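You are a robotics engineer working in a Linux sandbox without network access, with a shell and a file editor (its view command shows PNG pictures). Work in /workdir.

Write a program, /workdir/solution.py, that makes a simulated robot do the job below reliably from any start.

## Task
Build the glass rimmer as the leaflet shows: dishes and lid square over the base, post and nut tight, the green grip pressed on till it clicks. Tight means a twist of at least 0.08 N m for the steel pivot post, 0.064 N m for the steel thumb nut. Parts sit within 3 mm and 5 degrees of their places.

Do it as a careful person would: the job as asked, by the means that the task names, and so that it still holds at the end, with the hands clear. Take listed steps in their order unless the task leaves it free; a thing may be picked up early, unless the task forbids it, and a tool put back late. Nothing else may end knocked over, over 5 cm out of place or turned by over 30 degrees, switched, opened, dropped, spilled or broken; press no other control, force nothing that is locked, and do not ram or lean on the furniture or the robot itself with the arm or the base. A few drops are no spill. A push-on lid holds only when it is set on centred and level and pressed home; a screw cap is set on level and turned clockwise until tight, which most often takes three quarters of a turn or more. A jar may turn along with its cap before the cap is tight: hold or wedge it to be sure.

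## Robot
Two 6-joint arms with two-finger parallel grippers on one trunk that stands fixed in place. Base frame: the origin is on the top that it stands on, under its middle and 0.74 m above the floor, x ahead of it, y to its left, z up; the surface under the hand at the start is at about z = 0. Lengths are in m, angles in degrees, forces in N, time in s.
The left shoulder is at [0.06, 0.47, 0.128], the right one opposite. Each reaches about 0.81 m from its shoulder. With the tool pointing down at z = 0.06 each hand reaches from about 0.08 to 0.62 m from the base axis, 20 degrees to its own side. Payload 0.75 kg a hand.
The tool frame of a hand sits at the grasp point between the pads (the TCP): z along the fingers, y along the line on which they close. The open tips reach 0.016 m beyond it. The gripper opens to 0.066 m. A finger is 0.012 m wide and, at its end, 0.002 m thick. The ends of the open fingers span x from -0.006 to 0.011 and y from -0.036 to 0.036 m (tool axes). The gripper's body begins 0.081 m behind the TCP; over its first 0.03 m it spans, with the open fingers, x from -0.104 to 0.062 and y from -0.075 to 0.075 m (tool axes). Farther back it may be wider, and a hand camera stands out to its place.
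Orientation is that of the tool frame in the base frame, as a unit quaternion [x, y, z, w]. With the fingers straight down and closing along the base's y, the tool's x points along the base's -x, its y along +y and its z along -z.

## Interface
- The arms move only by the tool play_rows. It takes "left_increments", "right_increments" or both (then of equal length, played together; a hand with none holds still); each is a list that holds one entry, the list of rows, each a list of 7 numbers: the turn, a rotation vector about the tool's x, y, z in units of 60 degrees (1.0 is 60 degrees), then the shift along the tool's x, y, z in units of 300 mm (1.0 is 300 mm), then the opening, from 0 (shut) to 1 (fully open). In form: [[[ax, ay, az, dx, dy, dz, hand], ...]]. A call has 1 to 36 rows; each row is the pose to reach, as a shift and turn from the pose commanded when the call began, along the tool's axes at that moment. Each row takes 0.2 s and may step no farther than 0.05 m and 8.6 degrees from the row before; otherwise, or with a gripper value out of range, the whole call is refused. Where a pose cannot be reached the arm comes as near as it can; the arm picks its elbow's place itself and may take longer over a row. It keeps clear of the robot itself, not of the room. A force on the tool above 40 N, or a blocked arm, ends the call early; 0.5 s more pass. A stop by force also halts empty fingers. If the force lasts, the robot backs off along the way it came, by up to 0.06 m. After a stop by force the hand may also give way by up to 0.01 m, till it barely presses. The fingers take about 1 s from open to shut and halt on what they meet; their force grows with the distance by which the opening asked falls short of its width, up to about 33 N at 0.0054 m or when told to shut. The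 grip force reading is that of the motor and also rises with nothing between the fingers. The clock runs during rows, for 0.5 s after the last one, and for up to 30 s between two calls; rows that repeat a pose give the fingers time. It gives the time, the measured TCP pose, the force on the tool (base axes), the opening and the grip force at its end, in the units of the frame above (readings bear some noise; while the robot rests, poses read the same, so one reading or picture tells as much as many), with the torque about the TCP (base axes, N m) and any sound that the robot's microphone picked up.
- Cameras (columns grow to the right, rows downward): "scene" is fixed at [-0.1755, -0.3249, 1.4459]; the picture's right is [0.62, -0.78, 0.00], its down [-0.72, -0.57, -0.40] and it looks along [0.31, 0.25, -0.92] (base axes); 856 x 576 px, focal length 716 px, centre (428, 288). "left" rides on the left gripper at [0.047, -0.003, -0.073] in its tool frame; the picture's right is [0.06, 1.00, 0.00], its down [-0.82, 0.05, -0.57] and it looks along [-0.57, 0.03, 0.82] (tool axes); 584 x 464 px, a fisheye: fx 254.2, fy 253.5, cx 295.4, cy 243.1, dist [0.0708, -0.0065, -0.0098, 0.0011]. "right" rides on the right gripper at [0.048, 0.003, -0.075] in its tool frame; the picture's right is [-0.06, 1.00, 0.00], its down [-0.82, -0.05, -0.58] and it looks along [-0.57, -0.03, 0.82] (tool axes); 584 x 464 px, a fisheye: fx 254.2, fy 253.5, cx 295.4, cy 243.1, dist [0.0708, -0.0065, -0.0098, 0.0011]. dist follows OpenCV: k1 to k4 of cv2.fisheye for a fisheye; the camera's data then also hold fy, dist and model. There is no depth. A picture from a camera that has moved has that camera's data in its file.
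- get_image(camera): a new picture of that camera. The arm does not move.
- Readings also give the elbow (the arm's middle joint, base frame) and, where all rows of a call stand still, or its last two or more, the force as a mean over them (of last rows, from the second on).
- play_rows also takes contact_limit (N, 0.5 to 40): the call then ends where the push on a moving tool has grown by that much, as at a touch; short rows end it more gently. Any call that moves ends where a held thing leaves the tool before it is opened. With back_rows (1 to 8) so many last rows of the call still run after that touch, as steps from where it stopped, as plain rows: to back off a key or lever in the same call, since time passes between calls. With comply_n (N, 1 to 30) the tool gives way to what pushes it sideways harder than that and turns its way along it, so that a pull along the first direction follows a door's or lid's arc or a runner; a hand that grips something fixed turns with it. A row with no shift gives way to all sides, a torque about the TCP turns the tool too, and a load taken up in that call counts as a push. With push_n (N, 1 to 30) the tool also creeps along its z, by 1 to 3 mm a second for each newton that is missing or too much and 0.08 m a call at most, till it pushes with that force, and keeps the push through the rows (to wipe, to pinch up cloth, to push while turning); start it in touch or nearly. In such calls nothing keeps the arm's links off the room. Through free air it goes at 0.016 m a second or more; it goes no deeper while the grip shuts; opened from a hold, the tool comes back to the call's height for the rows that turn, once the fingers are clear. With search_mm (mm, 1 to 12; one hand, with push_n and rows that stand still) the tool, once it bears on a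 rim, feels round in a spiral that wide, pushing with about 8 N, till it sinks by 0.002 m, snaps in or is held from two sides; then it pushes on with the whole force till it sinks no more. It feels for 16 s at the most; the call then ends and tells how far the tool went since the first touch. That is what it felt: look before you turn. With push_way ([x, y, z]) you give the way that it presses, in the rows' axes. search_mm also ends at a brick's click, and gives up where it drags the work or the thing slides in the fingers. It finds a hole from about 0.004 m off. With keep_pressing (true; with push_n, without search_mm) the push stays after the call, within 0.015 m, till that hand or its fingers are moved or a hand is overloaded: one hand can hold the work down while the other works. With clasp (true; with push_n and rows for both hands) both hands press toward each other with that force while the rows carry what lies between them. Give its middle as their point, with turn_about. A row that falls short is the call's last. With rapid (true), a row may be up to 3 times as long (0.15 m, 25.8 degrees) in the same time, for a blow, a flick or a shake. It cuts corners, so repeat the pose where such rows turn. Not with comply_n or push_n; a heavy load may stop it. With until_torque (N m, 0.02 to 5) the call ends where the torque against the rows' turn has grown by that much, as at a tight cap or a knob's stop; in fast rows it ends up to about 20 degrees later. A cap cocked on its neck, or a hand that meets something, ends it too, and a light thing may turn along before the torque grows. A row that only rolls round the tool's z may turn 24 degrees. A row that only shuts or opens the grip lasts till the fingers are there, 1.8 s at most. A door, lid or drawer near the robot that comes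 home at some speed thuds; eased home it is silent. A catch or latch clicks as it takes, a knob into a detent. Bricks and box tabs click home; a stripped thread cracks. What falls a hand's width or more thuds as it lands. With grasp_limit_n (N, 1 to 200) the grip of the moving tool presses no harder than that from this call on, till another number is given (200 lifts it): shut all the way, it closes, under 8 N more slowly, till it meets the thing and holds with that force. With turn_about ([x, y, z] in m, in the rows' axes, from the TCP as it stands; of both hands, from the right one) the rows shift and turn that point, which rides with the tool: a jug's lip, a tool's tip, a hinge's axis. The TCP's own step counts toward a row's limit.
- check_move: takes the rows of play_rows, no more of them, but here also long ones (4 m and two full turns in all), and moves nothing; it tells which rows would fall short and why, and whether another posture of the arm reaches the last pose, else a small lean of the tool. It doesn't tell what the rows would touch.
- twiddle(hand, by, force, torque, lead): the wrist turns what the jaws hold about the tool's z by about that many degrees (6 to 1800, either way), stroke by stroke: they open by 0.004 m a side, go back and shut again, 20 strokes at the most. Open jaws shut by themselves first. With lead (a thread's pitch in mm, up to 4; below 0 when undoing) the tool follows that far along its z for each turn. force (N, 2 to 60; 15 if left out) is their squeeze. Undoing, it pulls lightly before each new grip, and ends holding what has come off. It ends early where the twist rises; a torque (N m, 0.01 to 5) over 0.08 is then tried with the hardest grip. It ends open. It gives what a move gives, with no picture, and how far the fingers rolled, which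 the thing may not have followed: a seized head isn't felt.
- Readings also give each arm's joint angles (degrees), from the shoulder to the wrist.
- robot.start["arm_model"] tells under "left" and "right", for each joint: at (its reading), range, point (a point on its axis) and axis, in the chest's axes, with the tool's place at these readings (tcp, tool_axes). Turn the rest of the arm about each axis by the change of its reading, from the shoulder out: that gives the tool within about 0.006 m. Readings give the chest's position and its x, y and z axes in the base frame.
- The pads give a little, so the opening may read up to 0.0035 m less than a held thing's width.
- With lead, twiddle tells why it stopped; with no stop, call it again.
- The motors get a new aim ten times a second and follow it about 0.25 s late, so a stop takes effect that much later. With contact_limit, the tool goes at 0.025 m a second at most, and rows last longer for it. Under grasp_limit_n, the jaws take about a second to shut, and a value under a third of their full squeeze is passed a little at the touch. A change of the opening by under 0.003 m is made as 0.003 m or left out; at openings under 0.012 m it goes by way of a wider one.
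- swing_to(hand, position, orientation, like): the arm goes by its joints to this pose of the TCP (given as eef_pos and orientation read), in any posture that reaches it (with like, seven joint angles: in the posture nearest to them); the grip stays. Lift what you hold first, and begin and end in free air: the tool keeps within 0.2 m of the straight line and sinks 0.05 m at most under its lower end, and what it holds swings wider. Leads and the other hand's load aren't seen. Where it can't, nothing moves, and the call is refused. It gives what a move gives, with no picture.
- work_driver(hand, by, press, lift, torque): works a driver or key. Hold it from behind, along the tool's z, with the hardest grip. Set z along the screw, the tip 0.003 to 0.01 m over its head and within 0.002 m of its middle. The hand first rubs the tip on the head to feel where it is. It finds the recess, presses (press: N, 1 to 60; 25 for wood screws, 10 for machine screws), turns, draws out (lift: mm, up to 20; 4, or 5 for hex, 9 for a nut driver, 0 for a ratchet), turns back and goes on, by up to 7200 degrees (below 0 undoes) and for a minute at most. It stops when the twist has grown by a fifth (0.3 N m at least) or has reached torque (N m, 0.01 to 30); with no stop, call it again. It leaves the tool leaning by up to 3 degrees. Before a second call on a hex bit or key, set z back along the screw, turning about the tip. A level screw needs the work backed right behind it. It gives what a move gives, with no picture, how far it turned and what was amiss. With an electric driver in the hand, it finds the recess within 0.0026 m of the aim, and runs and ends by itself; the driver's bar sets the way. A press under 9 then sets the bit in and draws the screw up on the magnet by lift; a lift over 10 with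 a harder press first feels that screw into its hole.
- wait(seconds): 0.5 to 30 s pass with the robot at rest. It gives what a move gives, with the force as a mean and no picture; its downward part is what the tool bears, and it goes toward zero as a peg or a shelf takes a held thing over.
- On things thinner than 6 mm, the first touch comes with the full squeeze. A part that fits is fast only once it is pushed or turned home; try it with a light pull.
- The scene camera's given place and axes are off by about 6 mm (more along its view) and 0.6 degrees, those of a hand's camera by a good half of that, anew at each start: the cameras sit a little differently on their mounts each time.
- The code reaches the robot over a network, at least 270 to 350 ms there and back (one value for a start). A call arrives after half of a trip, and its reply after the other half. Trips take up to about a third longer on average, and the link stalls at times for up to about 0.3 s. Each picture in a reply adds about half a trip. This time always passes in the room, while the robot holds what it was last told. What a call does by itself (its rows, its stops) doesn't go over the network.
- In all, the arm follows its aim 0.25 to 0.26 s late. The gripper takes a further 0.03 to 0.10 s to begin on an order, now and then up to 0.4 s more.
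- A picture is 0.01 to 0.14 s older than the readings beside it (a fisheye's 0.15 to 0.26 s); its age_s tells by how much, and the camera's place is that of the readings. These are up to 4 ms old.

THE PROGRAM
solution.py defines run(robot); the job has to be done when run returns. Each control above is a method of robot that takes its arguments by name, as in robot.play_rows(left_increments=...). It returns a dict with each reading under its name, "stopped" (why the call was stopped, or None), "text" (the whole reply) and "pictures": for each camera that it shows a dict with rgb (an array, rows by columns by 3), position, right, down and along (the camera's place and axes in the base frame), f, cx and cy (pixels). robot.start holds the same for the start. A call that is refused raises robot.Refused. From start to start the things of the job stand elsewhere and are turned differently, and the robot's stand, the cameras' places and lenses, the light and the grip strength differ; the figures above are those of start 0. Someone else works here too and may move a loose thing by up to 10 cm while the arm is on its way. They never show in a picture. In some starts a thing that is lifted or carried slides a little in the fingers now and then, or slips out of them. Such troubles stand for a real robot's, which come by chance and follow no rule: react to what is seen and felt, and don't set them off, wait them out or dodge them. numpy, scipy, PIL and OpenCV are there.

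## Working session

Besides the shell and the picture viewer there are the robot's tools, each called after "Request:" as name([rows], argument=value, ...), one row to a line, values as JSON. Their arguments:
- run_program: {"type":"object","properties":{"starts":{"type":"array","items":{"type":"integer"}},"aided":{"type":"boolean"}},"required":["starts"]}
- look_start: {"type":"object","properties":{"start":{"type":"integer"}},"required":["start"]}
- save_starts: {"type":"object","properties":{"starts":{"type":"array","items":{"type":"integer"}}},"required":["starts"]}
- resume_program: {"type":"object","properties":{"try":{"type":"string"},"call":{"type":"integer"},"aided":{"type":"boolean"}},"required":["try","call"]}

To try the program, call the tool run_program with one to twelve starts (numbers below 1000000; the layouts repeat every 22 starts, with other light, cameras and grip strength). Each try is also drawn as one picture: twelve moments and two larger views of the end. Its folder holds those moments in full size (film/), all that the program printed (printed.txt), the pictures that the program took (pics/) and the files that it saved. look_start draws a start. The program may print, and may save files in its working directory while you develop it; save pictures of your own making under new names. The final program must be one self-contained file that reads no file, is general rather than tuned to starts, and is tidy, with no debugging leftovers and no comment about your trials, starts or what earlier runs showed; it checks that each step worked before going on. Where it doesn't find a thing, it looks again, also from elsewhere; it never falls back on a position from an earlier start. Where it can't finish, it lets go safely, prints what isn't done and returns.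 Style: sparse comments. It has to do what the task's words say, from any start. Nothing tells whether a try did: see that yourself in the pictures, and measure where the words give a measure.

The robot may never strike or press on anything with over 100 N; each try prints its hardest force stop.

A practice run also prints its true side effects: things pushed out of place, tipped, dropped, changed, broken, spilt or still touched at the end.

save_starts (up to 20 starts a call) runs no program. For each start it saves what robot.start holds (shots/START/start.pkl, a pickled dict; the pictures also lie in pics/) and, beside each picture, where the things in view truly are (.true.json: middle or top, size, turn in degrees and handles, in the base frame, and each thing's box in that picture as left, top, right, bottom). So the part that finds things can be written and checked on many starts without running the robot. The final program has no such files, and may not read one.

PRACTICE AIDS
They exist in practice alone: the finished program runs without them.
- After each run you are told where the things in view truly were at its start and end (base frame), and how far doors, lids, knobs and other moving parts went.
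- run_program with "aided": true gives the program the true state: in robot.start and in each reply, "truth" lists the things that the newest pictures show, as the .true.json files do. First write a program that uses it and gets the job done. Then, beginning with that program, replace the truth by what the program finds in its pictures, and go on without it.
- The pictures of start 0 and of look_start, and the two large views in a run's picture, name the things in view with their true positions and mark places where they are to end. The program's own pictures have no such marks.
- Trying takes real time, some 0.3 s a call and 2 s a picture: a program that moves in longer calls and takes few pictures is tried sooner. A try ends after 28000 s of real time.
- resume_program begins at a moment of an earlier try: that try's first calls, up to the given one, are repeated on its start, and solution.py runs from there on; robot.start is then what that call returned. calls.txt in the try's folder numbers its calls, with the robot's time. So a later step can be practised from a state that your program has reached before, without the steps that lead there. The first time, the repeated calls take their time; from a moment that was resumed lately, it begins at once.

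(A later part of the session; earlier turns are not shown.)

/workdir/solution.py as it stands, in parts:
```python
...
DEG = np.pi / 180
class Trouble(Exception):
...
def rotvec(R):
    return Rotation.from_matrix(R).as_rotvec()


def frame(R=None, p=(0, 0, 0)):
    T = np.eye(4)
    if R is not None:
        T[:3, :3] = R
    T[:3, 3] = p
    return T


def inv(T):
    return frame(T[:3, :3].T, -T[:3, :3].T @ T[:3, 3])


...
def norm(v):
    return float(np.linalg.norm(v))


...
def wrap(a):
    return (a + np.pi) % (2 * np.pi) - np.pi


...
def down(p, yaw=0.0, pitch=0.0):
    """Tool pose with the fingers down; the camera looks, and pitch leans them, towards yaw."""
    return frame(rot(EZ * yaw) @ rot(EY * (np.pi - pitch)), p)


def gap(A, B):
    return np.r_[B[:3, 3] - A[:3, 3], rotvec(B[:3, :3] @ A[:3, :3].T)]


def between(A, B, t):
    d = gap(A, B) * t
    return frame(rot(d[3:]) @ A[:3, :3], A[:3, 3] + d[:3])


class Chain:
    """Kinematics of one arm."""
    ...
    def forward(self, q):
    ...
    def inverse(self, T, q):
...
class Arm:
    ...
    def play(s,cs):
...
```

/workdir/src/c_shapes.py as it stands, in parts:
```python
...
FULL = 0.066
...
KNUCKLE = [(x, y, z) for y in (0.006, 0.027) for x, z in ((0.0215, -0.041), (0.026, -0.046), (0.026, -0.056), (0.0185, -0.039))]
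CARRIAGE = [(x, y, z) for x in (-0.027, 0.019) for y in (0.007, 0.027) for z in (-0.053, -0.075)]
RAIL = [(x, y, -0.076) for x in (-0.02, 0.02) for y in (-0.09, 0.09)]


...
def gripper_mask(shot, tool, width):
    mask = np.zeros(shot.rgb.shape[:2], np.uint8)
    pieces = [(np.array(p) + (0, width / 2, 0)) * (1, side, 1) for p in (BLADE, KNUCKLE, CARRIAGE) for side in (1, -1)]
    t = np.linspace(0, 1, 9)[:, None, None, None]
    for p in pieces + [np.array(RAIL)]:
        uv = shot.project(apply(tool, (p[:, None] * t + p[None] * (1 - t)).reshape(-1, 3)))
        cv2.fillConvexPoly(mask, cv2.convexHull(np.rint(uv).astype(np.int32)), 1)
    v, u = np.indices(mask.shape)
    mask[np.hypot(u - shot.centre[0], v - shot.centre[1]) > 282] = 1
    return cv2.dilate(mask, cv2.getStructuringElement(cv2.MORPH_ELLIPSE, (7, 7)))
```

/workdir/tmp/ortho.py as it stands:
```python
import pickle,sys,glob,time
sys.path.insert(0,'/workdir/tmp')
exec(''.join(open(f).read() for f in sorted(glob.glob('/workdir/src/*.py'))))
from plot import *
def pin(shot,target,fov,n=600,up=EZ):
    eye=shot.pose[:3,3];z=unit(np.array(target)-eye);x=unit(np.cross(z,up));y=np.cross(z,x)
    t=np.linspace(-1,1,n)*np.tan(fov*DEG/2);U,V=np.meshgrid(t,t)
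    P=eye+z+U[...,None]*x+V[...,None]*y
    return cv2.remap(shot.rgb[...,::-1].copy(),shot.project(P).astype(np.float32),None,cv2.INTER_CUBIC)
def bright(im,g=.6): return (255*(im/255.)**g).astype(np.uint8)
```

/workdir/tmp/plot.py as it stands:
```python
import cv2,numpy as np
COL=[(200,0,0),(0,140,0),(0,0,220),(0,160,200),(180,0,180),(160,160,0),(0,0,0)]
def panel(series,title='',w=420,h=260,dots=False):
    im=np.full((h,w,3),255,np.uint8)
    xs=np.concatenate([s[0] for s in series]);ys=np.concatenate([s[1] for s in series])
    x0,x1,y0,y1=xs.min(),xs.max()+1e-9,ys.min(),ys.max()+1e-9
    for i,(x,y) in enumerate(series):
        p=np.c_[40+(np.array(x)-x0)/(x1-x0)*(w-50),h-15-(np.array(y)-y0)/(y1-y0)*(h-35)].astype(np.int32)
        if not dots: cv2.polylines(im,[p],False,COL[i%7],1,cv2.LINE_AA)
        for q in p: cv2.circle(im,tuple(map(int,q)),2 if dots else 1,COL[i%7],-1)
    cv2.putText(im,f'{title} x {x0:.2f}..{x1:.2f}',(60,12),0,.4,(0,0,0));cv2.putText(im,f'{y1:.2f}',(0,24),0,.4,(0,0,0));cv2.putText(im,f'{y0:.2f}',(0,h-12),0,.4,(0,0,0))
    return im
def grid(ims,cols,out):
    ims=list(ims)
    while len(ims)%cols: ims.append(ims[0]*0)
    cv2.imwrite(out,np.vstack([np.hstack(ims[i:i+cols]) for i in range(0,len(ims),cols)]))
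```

View /workdir/tmp/a.png

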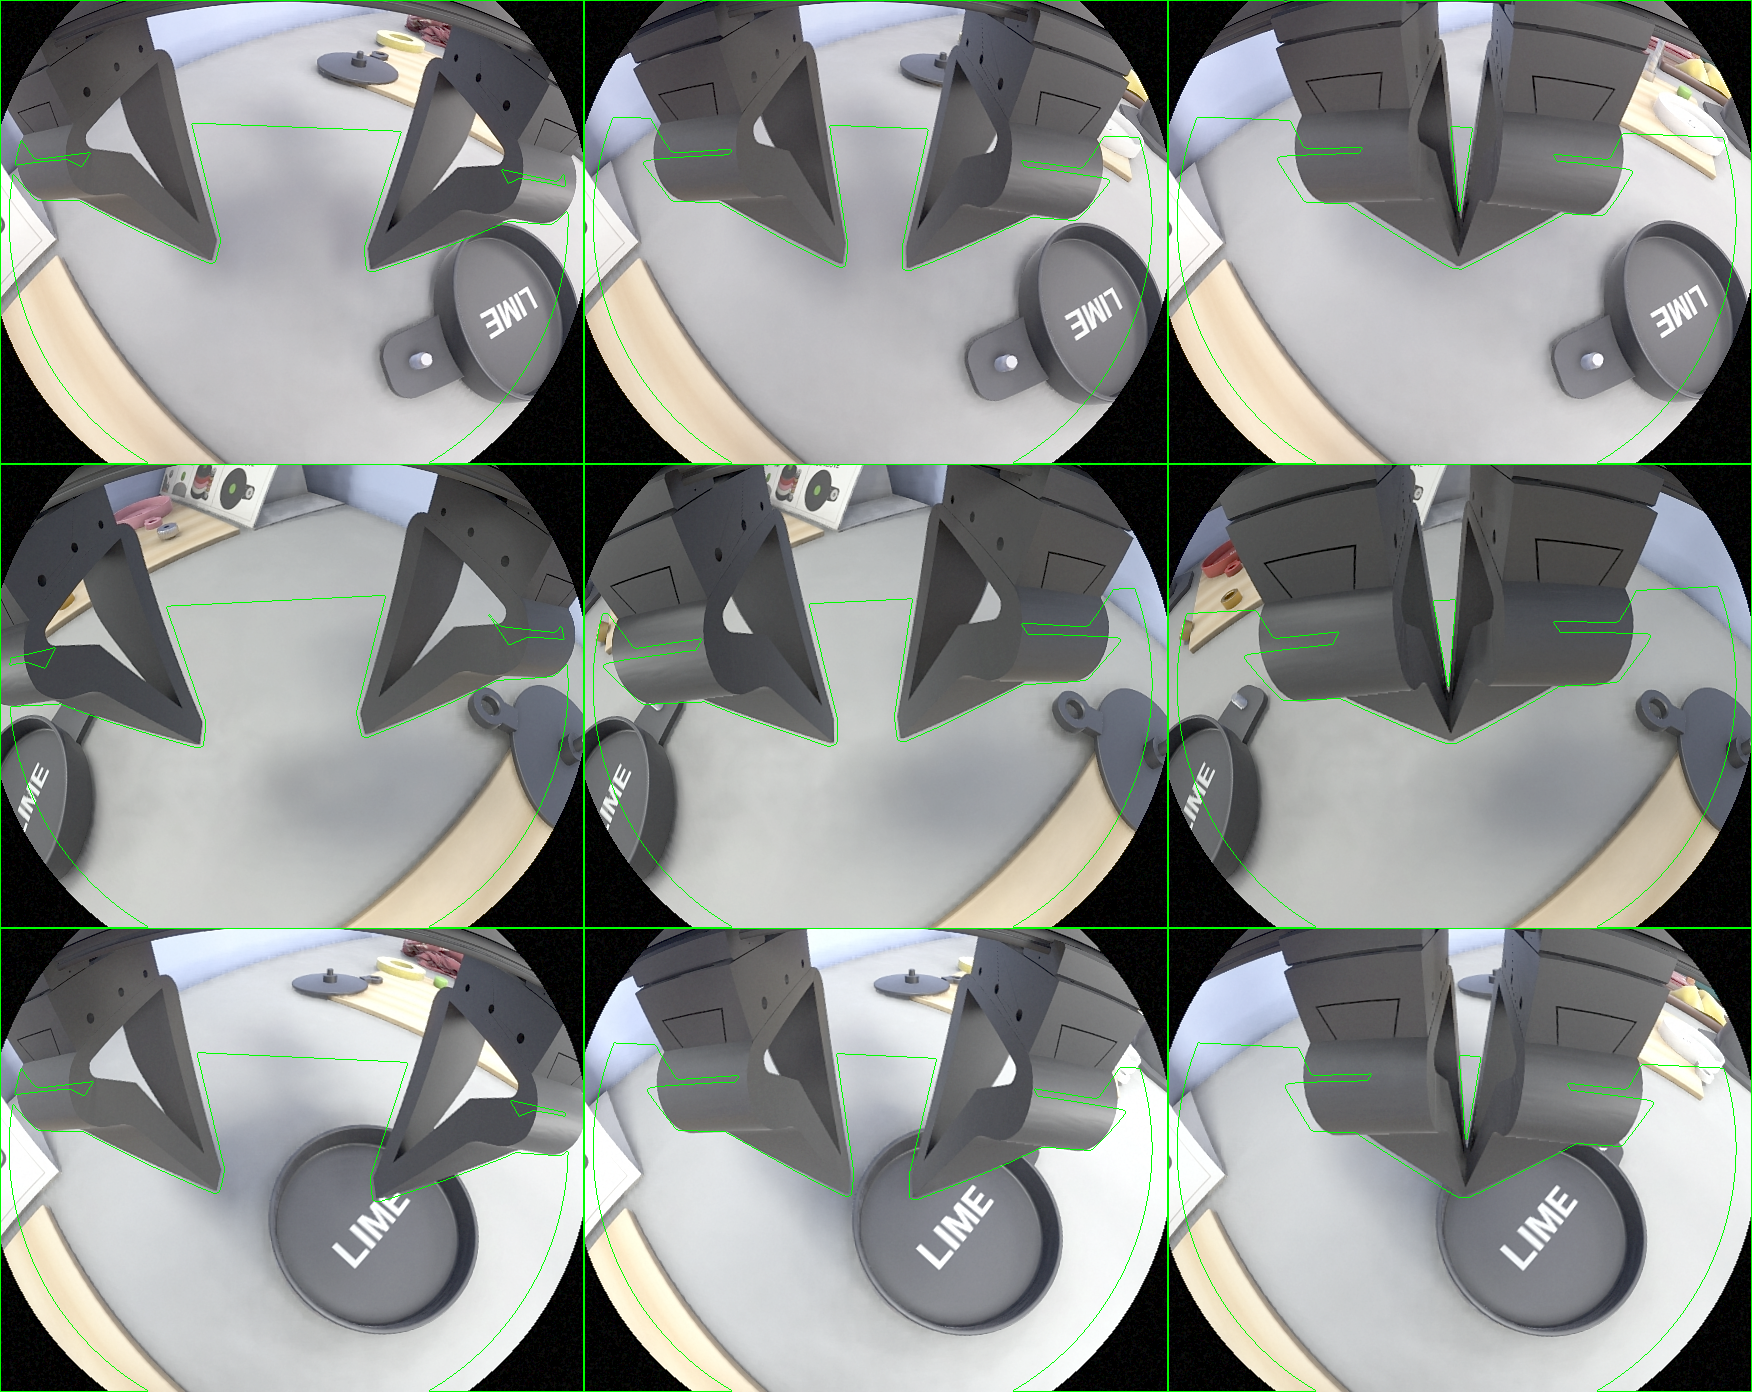

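```bash
cd /workdir && python - <<'E'
s=open('src/c_shapes.py').read()
s=s.replace("RAIL = [(x, y, -0.076) for x in (-0.02, 0.02) for y in (-0.09, 0.09)]\n","")
s=s.replace("pieces + [np.array(RAIL)]","pieces")
s=s.replace("for x in (-0.027, 0.019) for y in (0.007, 0.027) for z in (-0.053, -0.075)]","for x in (-0.024, 0.021) for y in (0.007, 0.027) for z in (-0.051, -0.08)]")
s=s.replace("mask[np.hypot(u - shot.centre[0], v - shot.centre[1]) > 282] = 1","mask[(np.hypot(u - shot.centre[0], v - shot.centre[1]) > 290) | (v > shot.centre[1] + 175)] = 1")
open('src/c_shapes.py','w').write(s)
E
cat > src/d_arm.py <<'E'


# ---------------------------------------------------------------- the arms

class Arm:
    """One soft arm. Poses are true ones: the readings, corrected by what the camera has shown."""

    def __init__(self, robot, side):
        self.robot, self.side = robot, side
        self.chain = Chain(robot.start, side)
        self.errors = np.zeros(16)
        self.mount = None
        self.read(robot.start)
        self.command, self.grip = self.q.copy(), self.width / FULL
        self.sag = np.array([-0.1, -0.6, -0.1, 0.5, 0, -0.2]) * DEG
        self.play = np.array([0.35, 0.7, 0.35, 0.15, 0.25, 0.25]) * DEG
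        self.unsure = np.ones(6, bool)

    def read(self, reply):
        get = lambda key: reply[f"{self.side}_{key}"]
        self.reading = frame(Rotation.from_quat(get("orientation")).as_matrix(), get("eef_pos"))
        rough = np.array(get("joint angles"))[Chain.JOINTS] * DEG
        fine = self.chain.inverse(self.reading, rough)
        self.q = rough if fine is None or np.abs(fine - rough).max() > DEG else fine
        self.width, self.force, self.reply = get("grip_width"), np.array(get("force")), reply

    def influence(self, q):
        """How offsets, bending under gravity and passing errors change each joint's angle."""
        T, J = self.chain.forward(q)
        moment = lambda back: -(J[2] + np.cross(J[3:].T, -back * T[:3, 2])[:, 2])
        hand, wrist = moment(0.1), moment(0.2)
        load = np.r_[0, (hand[1:3] + wrist[1:3]) / 2, hand[3:5], 0]
        return np.c_[np.eye(6), np.diag(load)[:, 1:5], np.eye(6)]

    def true_joints(self, q):
        return q + self.influence(q) @ self.errors

    def tool(self, q=None):
        return self.chain.forward(self.true_joints(self.q if q is None else q))[0]

    def solve(self, T, guess=None):
        """Joint readings that put the tool at T, or None."""
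        if guess is None:
            out = T[:3, 3] - 0.2 * T[:3, 2] - self.chain.points[0]
            guess = np.array([np.arctan2(out[1], out[0]) * self.chain.axes[0][2], 0.2, 1.5, 0, 1.5, 0])
            guess[5] = rotvec(self.chain.forward(guess)[0][:3, :3].T @ T[:3, :3])[2] * self.chain.axes[5] @ self.chain.tool[:3, 2]
            guess = self.chain.inverse(T, guess)
            if guess is None:
                return None
            guess = wrap(guess)
        true = self.chain.inverse(T, guess)
        if true is None:
            return None
        q = true - self.influence(true - self.influence(true) @ self.errors) @ self.errors
        inside = (q > self.chain.limits[:, 0] + 3 * DEG).all() and (q < self.chain.limits[:, 1] - 3 * DEG).all()
        return q if inside and q[4] > 12 * DEG and abs(q[3]) < 80 * DEG else None

    def send(self, commands, **options):
        """Plays joint commands as rows of the tool. Returns why it stopped early, if it did."""
        poses, last = [], self.command
        for c in commands:
            step = gap(self.chain.forward(last)[0], self.chain.forward(c)[0])
            n = int(max(norm(step[:3]) / 0.045, norm(step[3:]) / (8.2 * DEG))) + 1
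            poses += [last + (c - last) * (k + 1) / n for k in range(n)]
            last = c
        for i in range(0, len(poses), 36):
            origin, rows = inv(self.chain.forward(self.command)[0]), []
            for c in poses[i:i + 36]:
                D = origin @ self.chain.forward(c)[0]
                rows.append([float(v) for v in (*rotvec(D[:3, :3]) / DEG / 60, *D[:3, 3] / 0.3, self.grip)])
            self.read(self.robot.play_rows(**{f"{self.side}_increments": [rows]}, **options))
            self.command = c
            if self.reply["stopped"]:
                self.lose_command()
                return self.reply["stopped"]
        return None

    def lose_command(self):
        self.command = self.q + self.sag
        self.unsure[:] = True

    def follow(self, path, **options):
        """Leads each joint along the path by as much as its friction makes it trail."""
        lead, last, commands = self.command - self.q, self.q, []
        way, run = np.zeros(6), np.zeros(6)
        while len(commands) < len(path) or np.abs(wanted - lead).max() > 1e-4:
            q = path[min(len(commands), len(path) - 1)]
            moving = np.abs(q - last) > 0.002 * DEG
            run = np.where(moving & (np.sign(q - last) != way), 0, run) + np.abs(q - last)
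            way = np.where(moving, np.sign(q - last), way)
            wanted = np.where(way != 0, self.sag + way * self.play, lead)
            lead = lead + np.clip(wanted - lead, -0.35 * DEG, 0.35 * DEG)
            commands.append(q + lead)
            last = q
        before = self.q
        stopped = self.send(commands, **options)
        return stopped, way * ((np.abs(self.q - before) > 0.15 * DEG) & (run > 0.15 * DEG))

    def learn(self, way):
        surprise = np.clip(self.command - self.q - self.sag - way * self.play, -2 * DEG, 2 * DEG) * np.abs(way)
        self.sag += surprise * np.where(self.unsure, 0.9, 0.4)
        self.play = np.clip(self.play + 0.15 * way * surprise * ~self.unsure, 0.05 * DEG, 1.1 * DEG)
        self.unsure &= way == 0

    def line(self, goal, speed):
        end = self.solve(goal)
        if end is None:
            raise Trouble(f"the {self.side} arm can't reach {np.round(goal[:3, 3], 2)}")
        start, begin = self.tool(), self.q
        n = int(1.5 * max(norm(goal[:3, 3] - start[:3, 3]) / (0.2 * speed), np.abs(end - begin).max() / (7.5 * DEG))) + 3
        path = []
        for t in (1 - np.cos(np.linspace(0, np.pi, n + 1)[1:-1])) / 2:
            guess = begin + t * (end - begin)
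            q = self.solve(frame(self.tool(guess)[:3, :3], between(start, goal, t)[:3, 3]), guess)
            path.append(guess if q is None else q)
        return path + [end]

    def move(self, goal, speed=0.2):
        """Goes straight to the pose through free air."""
        for _ in range(3):
            stopped, way = self.follow(self.line(goal, speed))
            miss = gap(self.tool(), goal)
            if stopped:
                raise Trouble(f"the {self.side} arm was stopped: {stopped}")
            if norm(miss[:3]) < 0.025 and norm(miss[3:]) < 6 * DEG:
                return self.learn(way)
        raise Trouble(f"the {self.side} arm doesn't get to {np.round(goal[:3, 3], 2)}")

    def settle(self, goal, across=0.0007, height=0.0015, lean=0.8 * DEG, tries=8):
        """Closes the last millimetres, moving as few joints as will do, since each one sticks and slips."""
        scale = np.array([across, across, height, lean, lean, lean])
        jitter = np.array([0.05, 0.15, 0.2, 0.2, 0.15, 0.2]) * DEG
        creep = np.zeros(6)
        for _ in range(tries):
            T, J = self.chain.forward(self.true_joints(self.q))
            miss, J = gap(T, goal) / scale, J / scale[:, None]
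            if max(norm(miss[:2]), abs(miss[2]), norm(miss[3:5]), abs(miss[5])) < 1:
                return True
            plans = []
            for code in range(1, 64):
                use = np.array([code >> j & 1 for j in range(6)], bool)
                step = np.zeros(6)
                step[use] = np.linalg.lstsq(J[:, use], miss, rcond=None)[0]
                plans.append((norm(miss - J @ step) ** 2 + norm(J[:, use] * jitter[use]) ** 2, code, step))
            step = min(plans)[2]
            way, before = np.sign(step), self.q
            lead = self.sag + way * (self.play - 0.05 * DEG)
            held = self.command - self.q
            lead = np.where((creep == way) & (way * (held - lead) > -np.abs(step)), held - 0.5 * step + way * 0.05 * DEG, lead)
            target = np.where(way != 0, self.q + step + lead, self.command)
            n = int(np.clip(np.abs(target - self.command).max() / (0.3 * DEG), 2, 8))
            begin = self.command
            if self.send([begin + (target - begin) * np.sin(np.pi / 2 * (k + 1) / n) for k in range(n)]):
                return False
            moved = way * (self.q - before) > 0.1 * DEG
            creep = way * ~moved
            self.learn(way * moved)
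        return False

    def open(self, width, rows=None):
        change = abs(width - self.width)
        self.grip = float(np.clip(width / FULL, 0, 1))
        self.send([self.command] * (rows or int(2 + 5 * change / FULL)))

    def picture(self):
        return self.robot.get_image(camera=self.side)["pictures"][self.side]
E
cat > tmp/exp.py <<'E'

import pickle
np.set_printoptions(precision=2,suppress=True,linewidth=170)
def run(robot):
    LOG=[];B=[]
    A={h:Arm(robot,h) for h in('left','right')}
    def pic(a,tag):
        r=robot.get_image(camera=a.side); LOG.append(dict(tag=tag,side=a.side,pic=dict(r['pictures'][a.side]),q=a.q,T=a.reading,g=a.width,truth=r['truth']))
    T={x['name']:x for x in robot.start['truth']}
    try:
      A['right'].move(down([.3,-.35,.2]));A['left'].move(down([.3,.33,.2]))
      for h,sg in(('left',1),('right',-1)):
        a=A[h]
        a.move(down([.42,.33*sg,.18]));pic(a,'survey')
        if sg>0: a.move(down([.36,.38,.15],0,.9));pic(a,'leaflet')
        a.move(down([.26,.33*sg,.18]));pic(a,'survey')
        a.move(down([.24,.16*sg,.18],-sg*1.2));pic(a,'survey')
        a.move(down([.28,.03*sg,.16],-sg*.8));pic(a,'centre')
        for k,(p,yaw) in enumerate((([.2,0,.13],0),([.2,0.005,.12],0),([.2,0,.07],0))):
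            G=down(p,yaw);a.move(G,.2 if k==0 else .04);e0=gap(a.tool(),G);c0=a.reply['clock'];ok=a.settle(G);B.append((h,k,e0,gap(a.tool(),G),ok,a.reply['clock']-c0,a.sag.copy(),a.play.copy()))
        pic(a,'low')
        a.move(down([.25,.1*sg,.16]));a.move(down([.3,.33*sg,.2]))
    finally:
      pickle.dump((dict(robot.start),LOG,B),open('log.pkl','wb'))
E
cat src/*.py tmp/exp.py > solution.py; python - <<'E'
exec(open('/workdir/tmp/ortho.py').read())
class R: start=pickle.load(open('/workdir/shots/0/start.pkl','rb'))
for h in('left','right'):
    a=Arm(R,h);sg=1 if h=='left' else -1
    print(a.q/DEG,a.width)
    for G in(down([.42,.33*sg,.18]),down([.36,.38*sg,.15],0,.9),down([.24,.16*sg,.18],-sg*1.2),down([.28,.03*sg,.16],-sg*.8),down([.2,0,.13]),down([.2,0,.13],2.5),down([.2,0,.13],-2.5)):
        q=a.solve(G);print(None if q is None else np.round(q/DEG))
    t=time.time();print(len(a.line(down([.2,0,.13]),.2)),time.time()-t)
E
```

```text
[4.94116459e+01 2.78904629e+00 7.66419219e+01 3.82103512e-02
 1.01654636e+02 4.91636434e+01] 0.0659
[21.  6. 92.  0. 82. 21.]
[ 32. -29. 148. -62.  28.  80.]
[60.  1. 99. -0. 81. -9.]
[63. 28. 64.  0. 89. 18.]
[73. 28. 69.  0. 83. 73.]
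[  73.   28.   69.   -0.   83. -143.]
[ 73.  28.  69.  -0.  83. -70.]
12 0.013940095901489258
[6.26879798e+01 2.92595797e+01 5.14481311e+01 6.58032994e-02
 1.00753959e+02 6.21653329e+01] 0.0659
[21.  6. 92.  0. 82. 21.]
[ 32. -29. 148. -62.  28.  80.]
[60.  1. 99. -0. 81. -9.]
[63. 28. 63.  0. 89. 18.]
[73. 28. 69.  0. 83. 73.]
[ 73.  28.  69.  -0.  83. -70.]
[  73.   28.   69.   -0.   83. -143.]
7 0.00835871696472168
```

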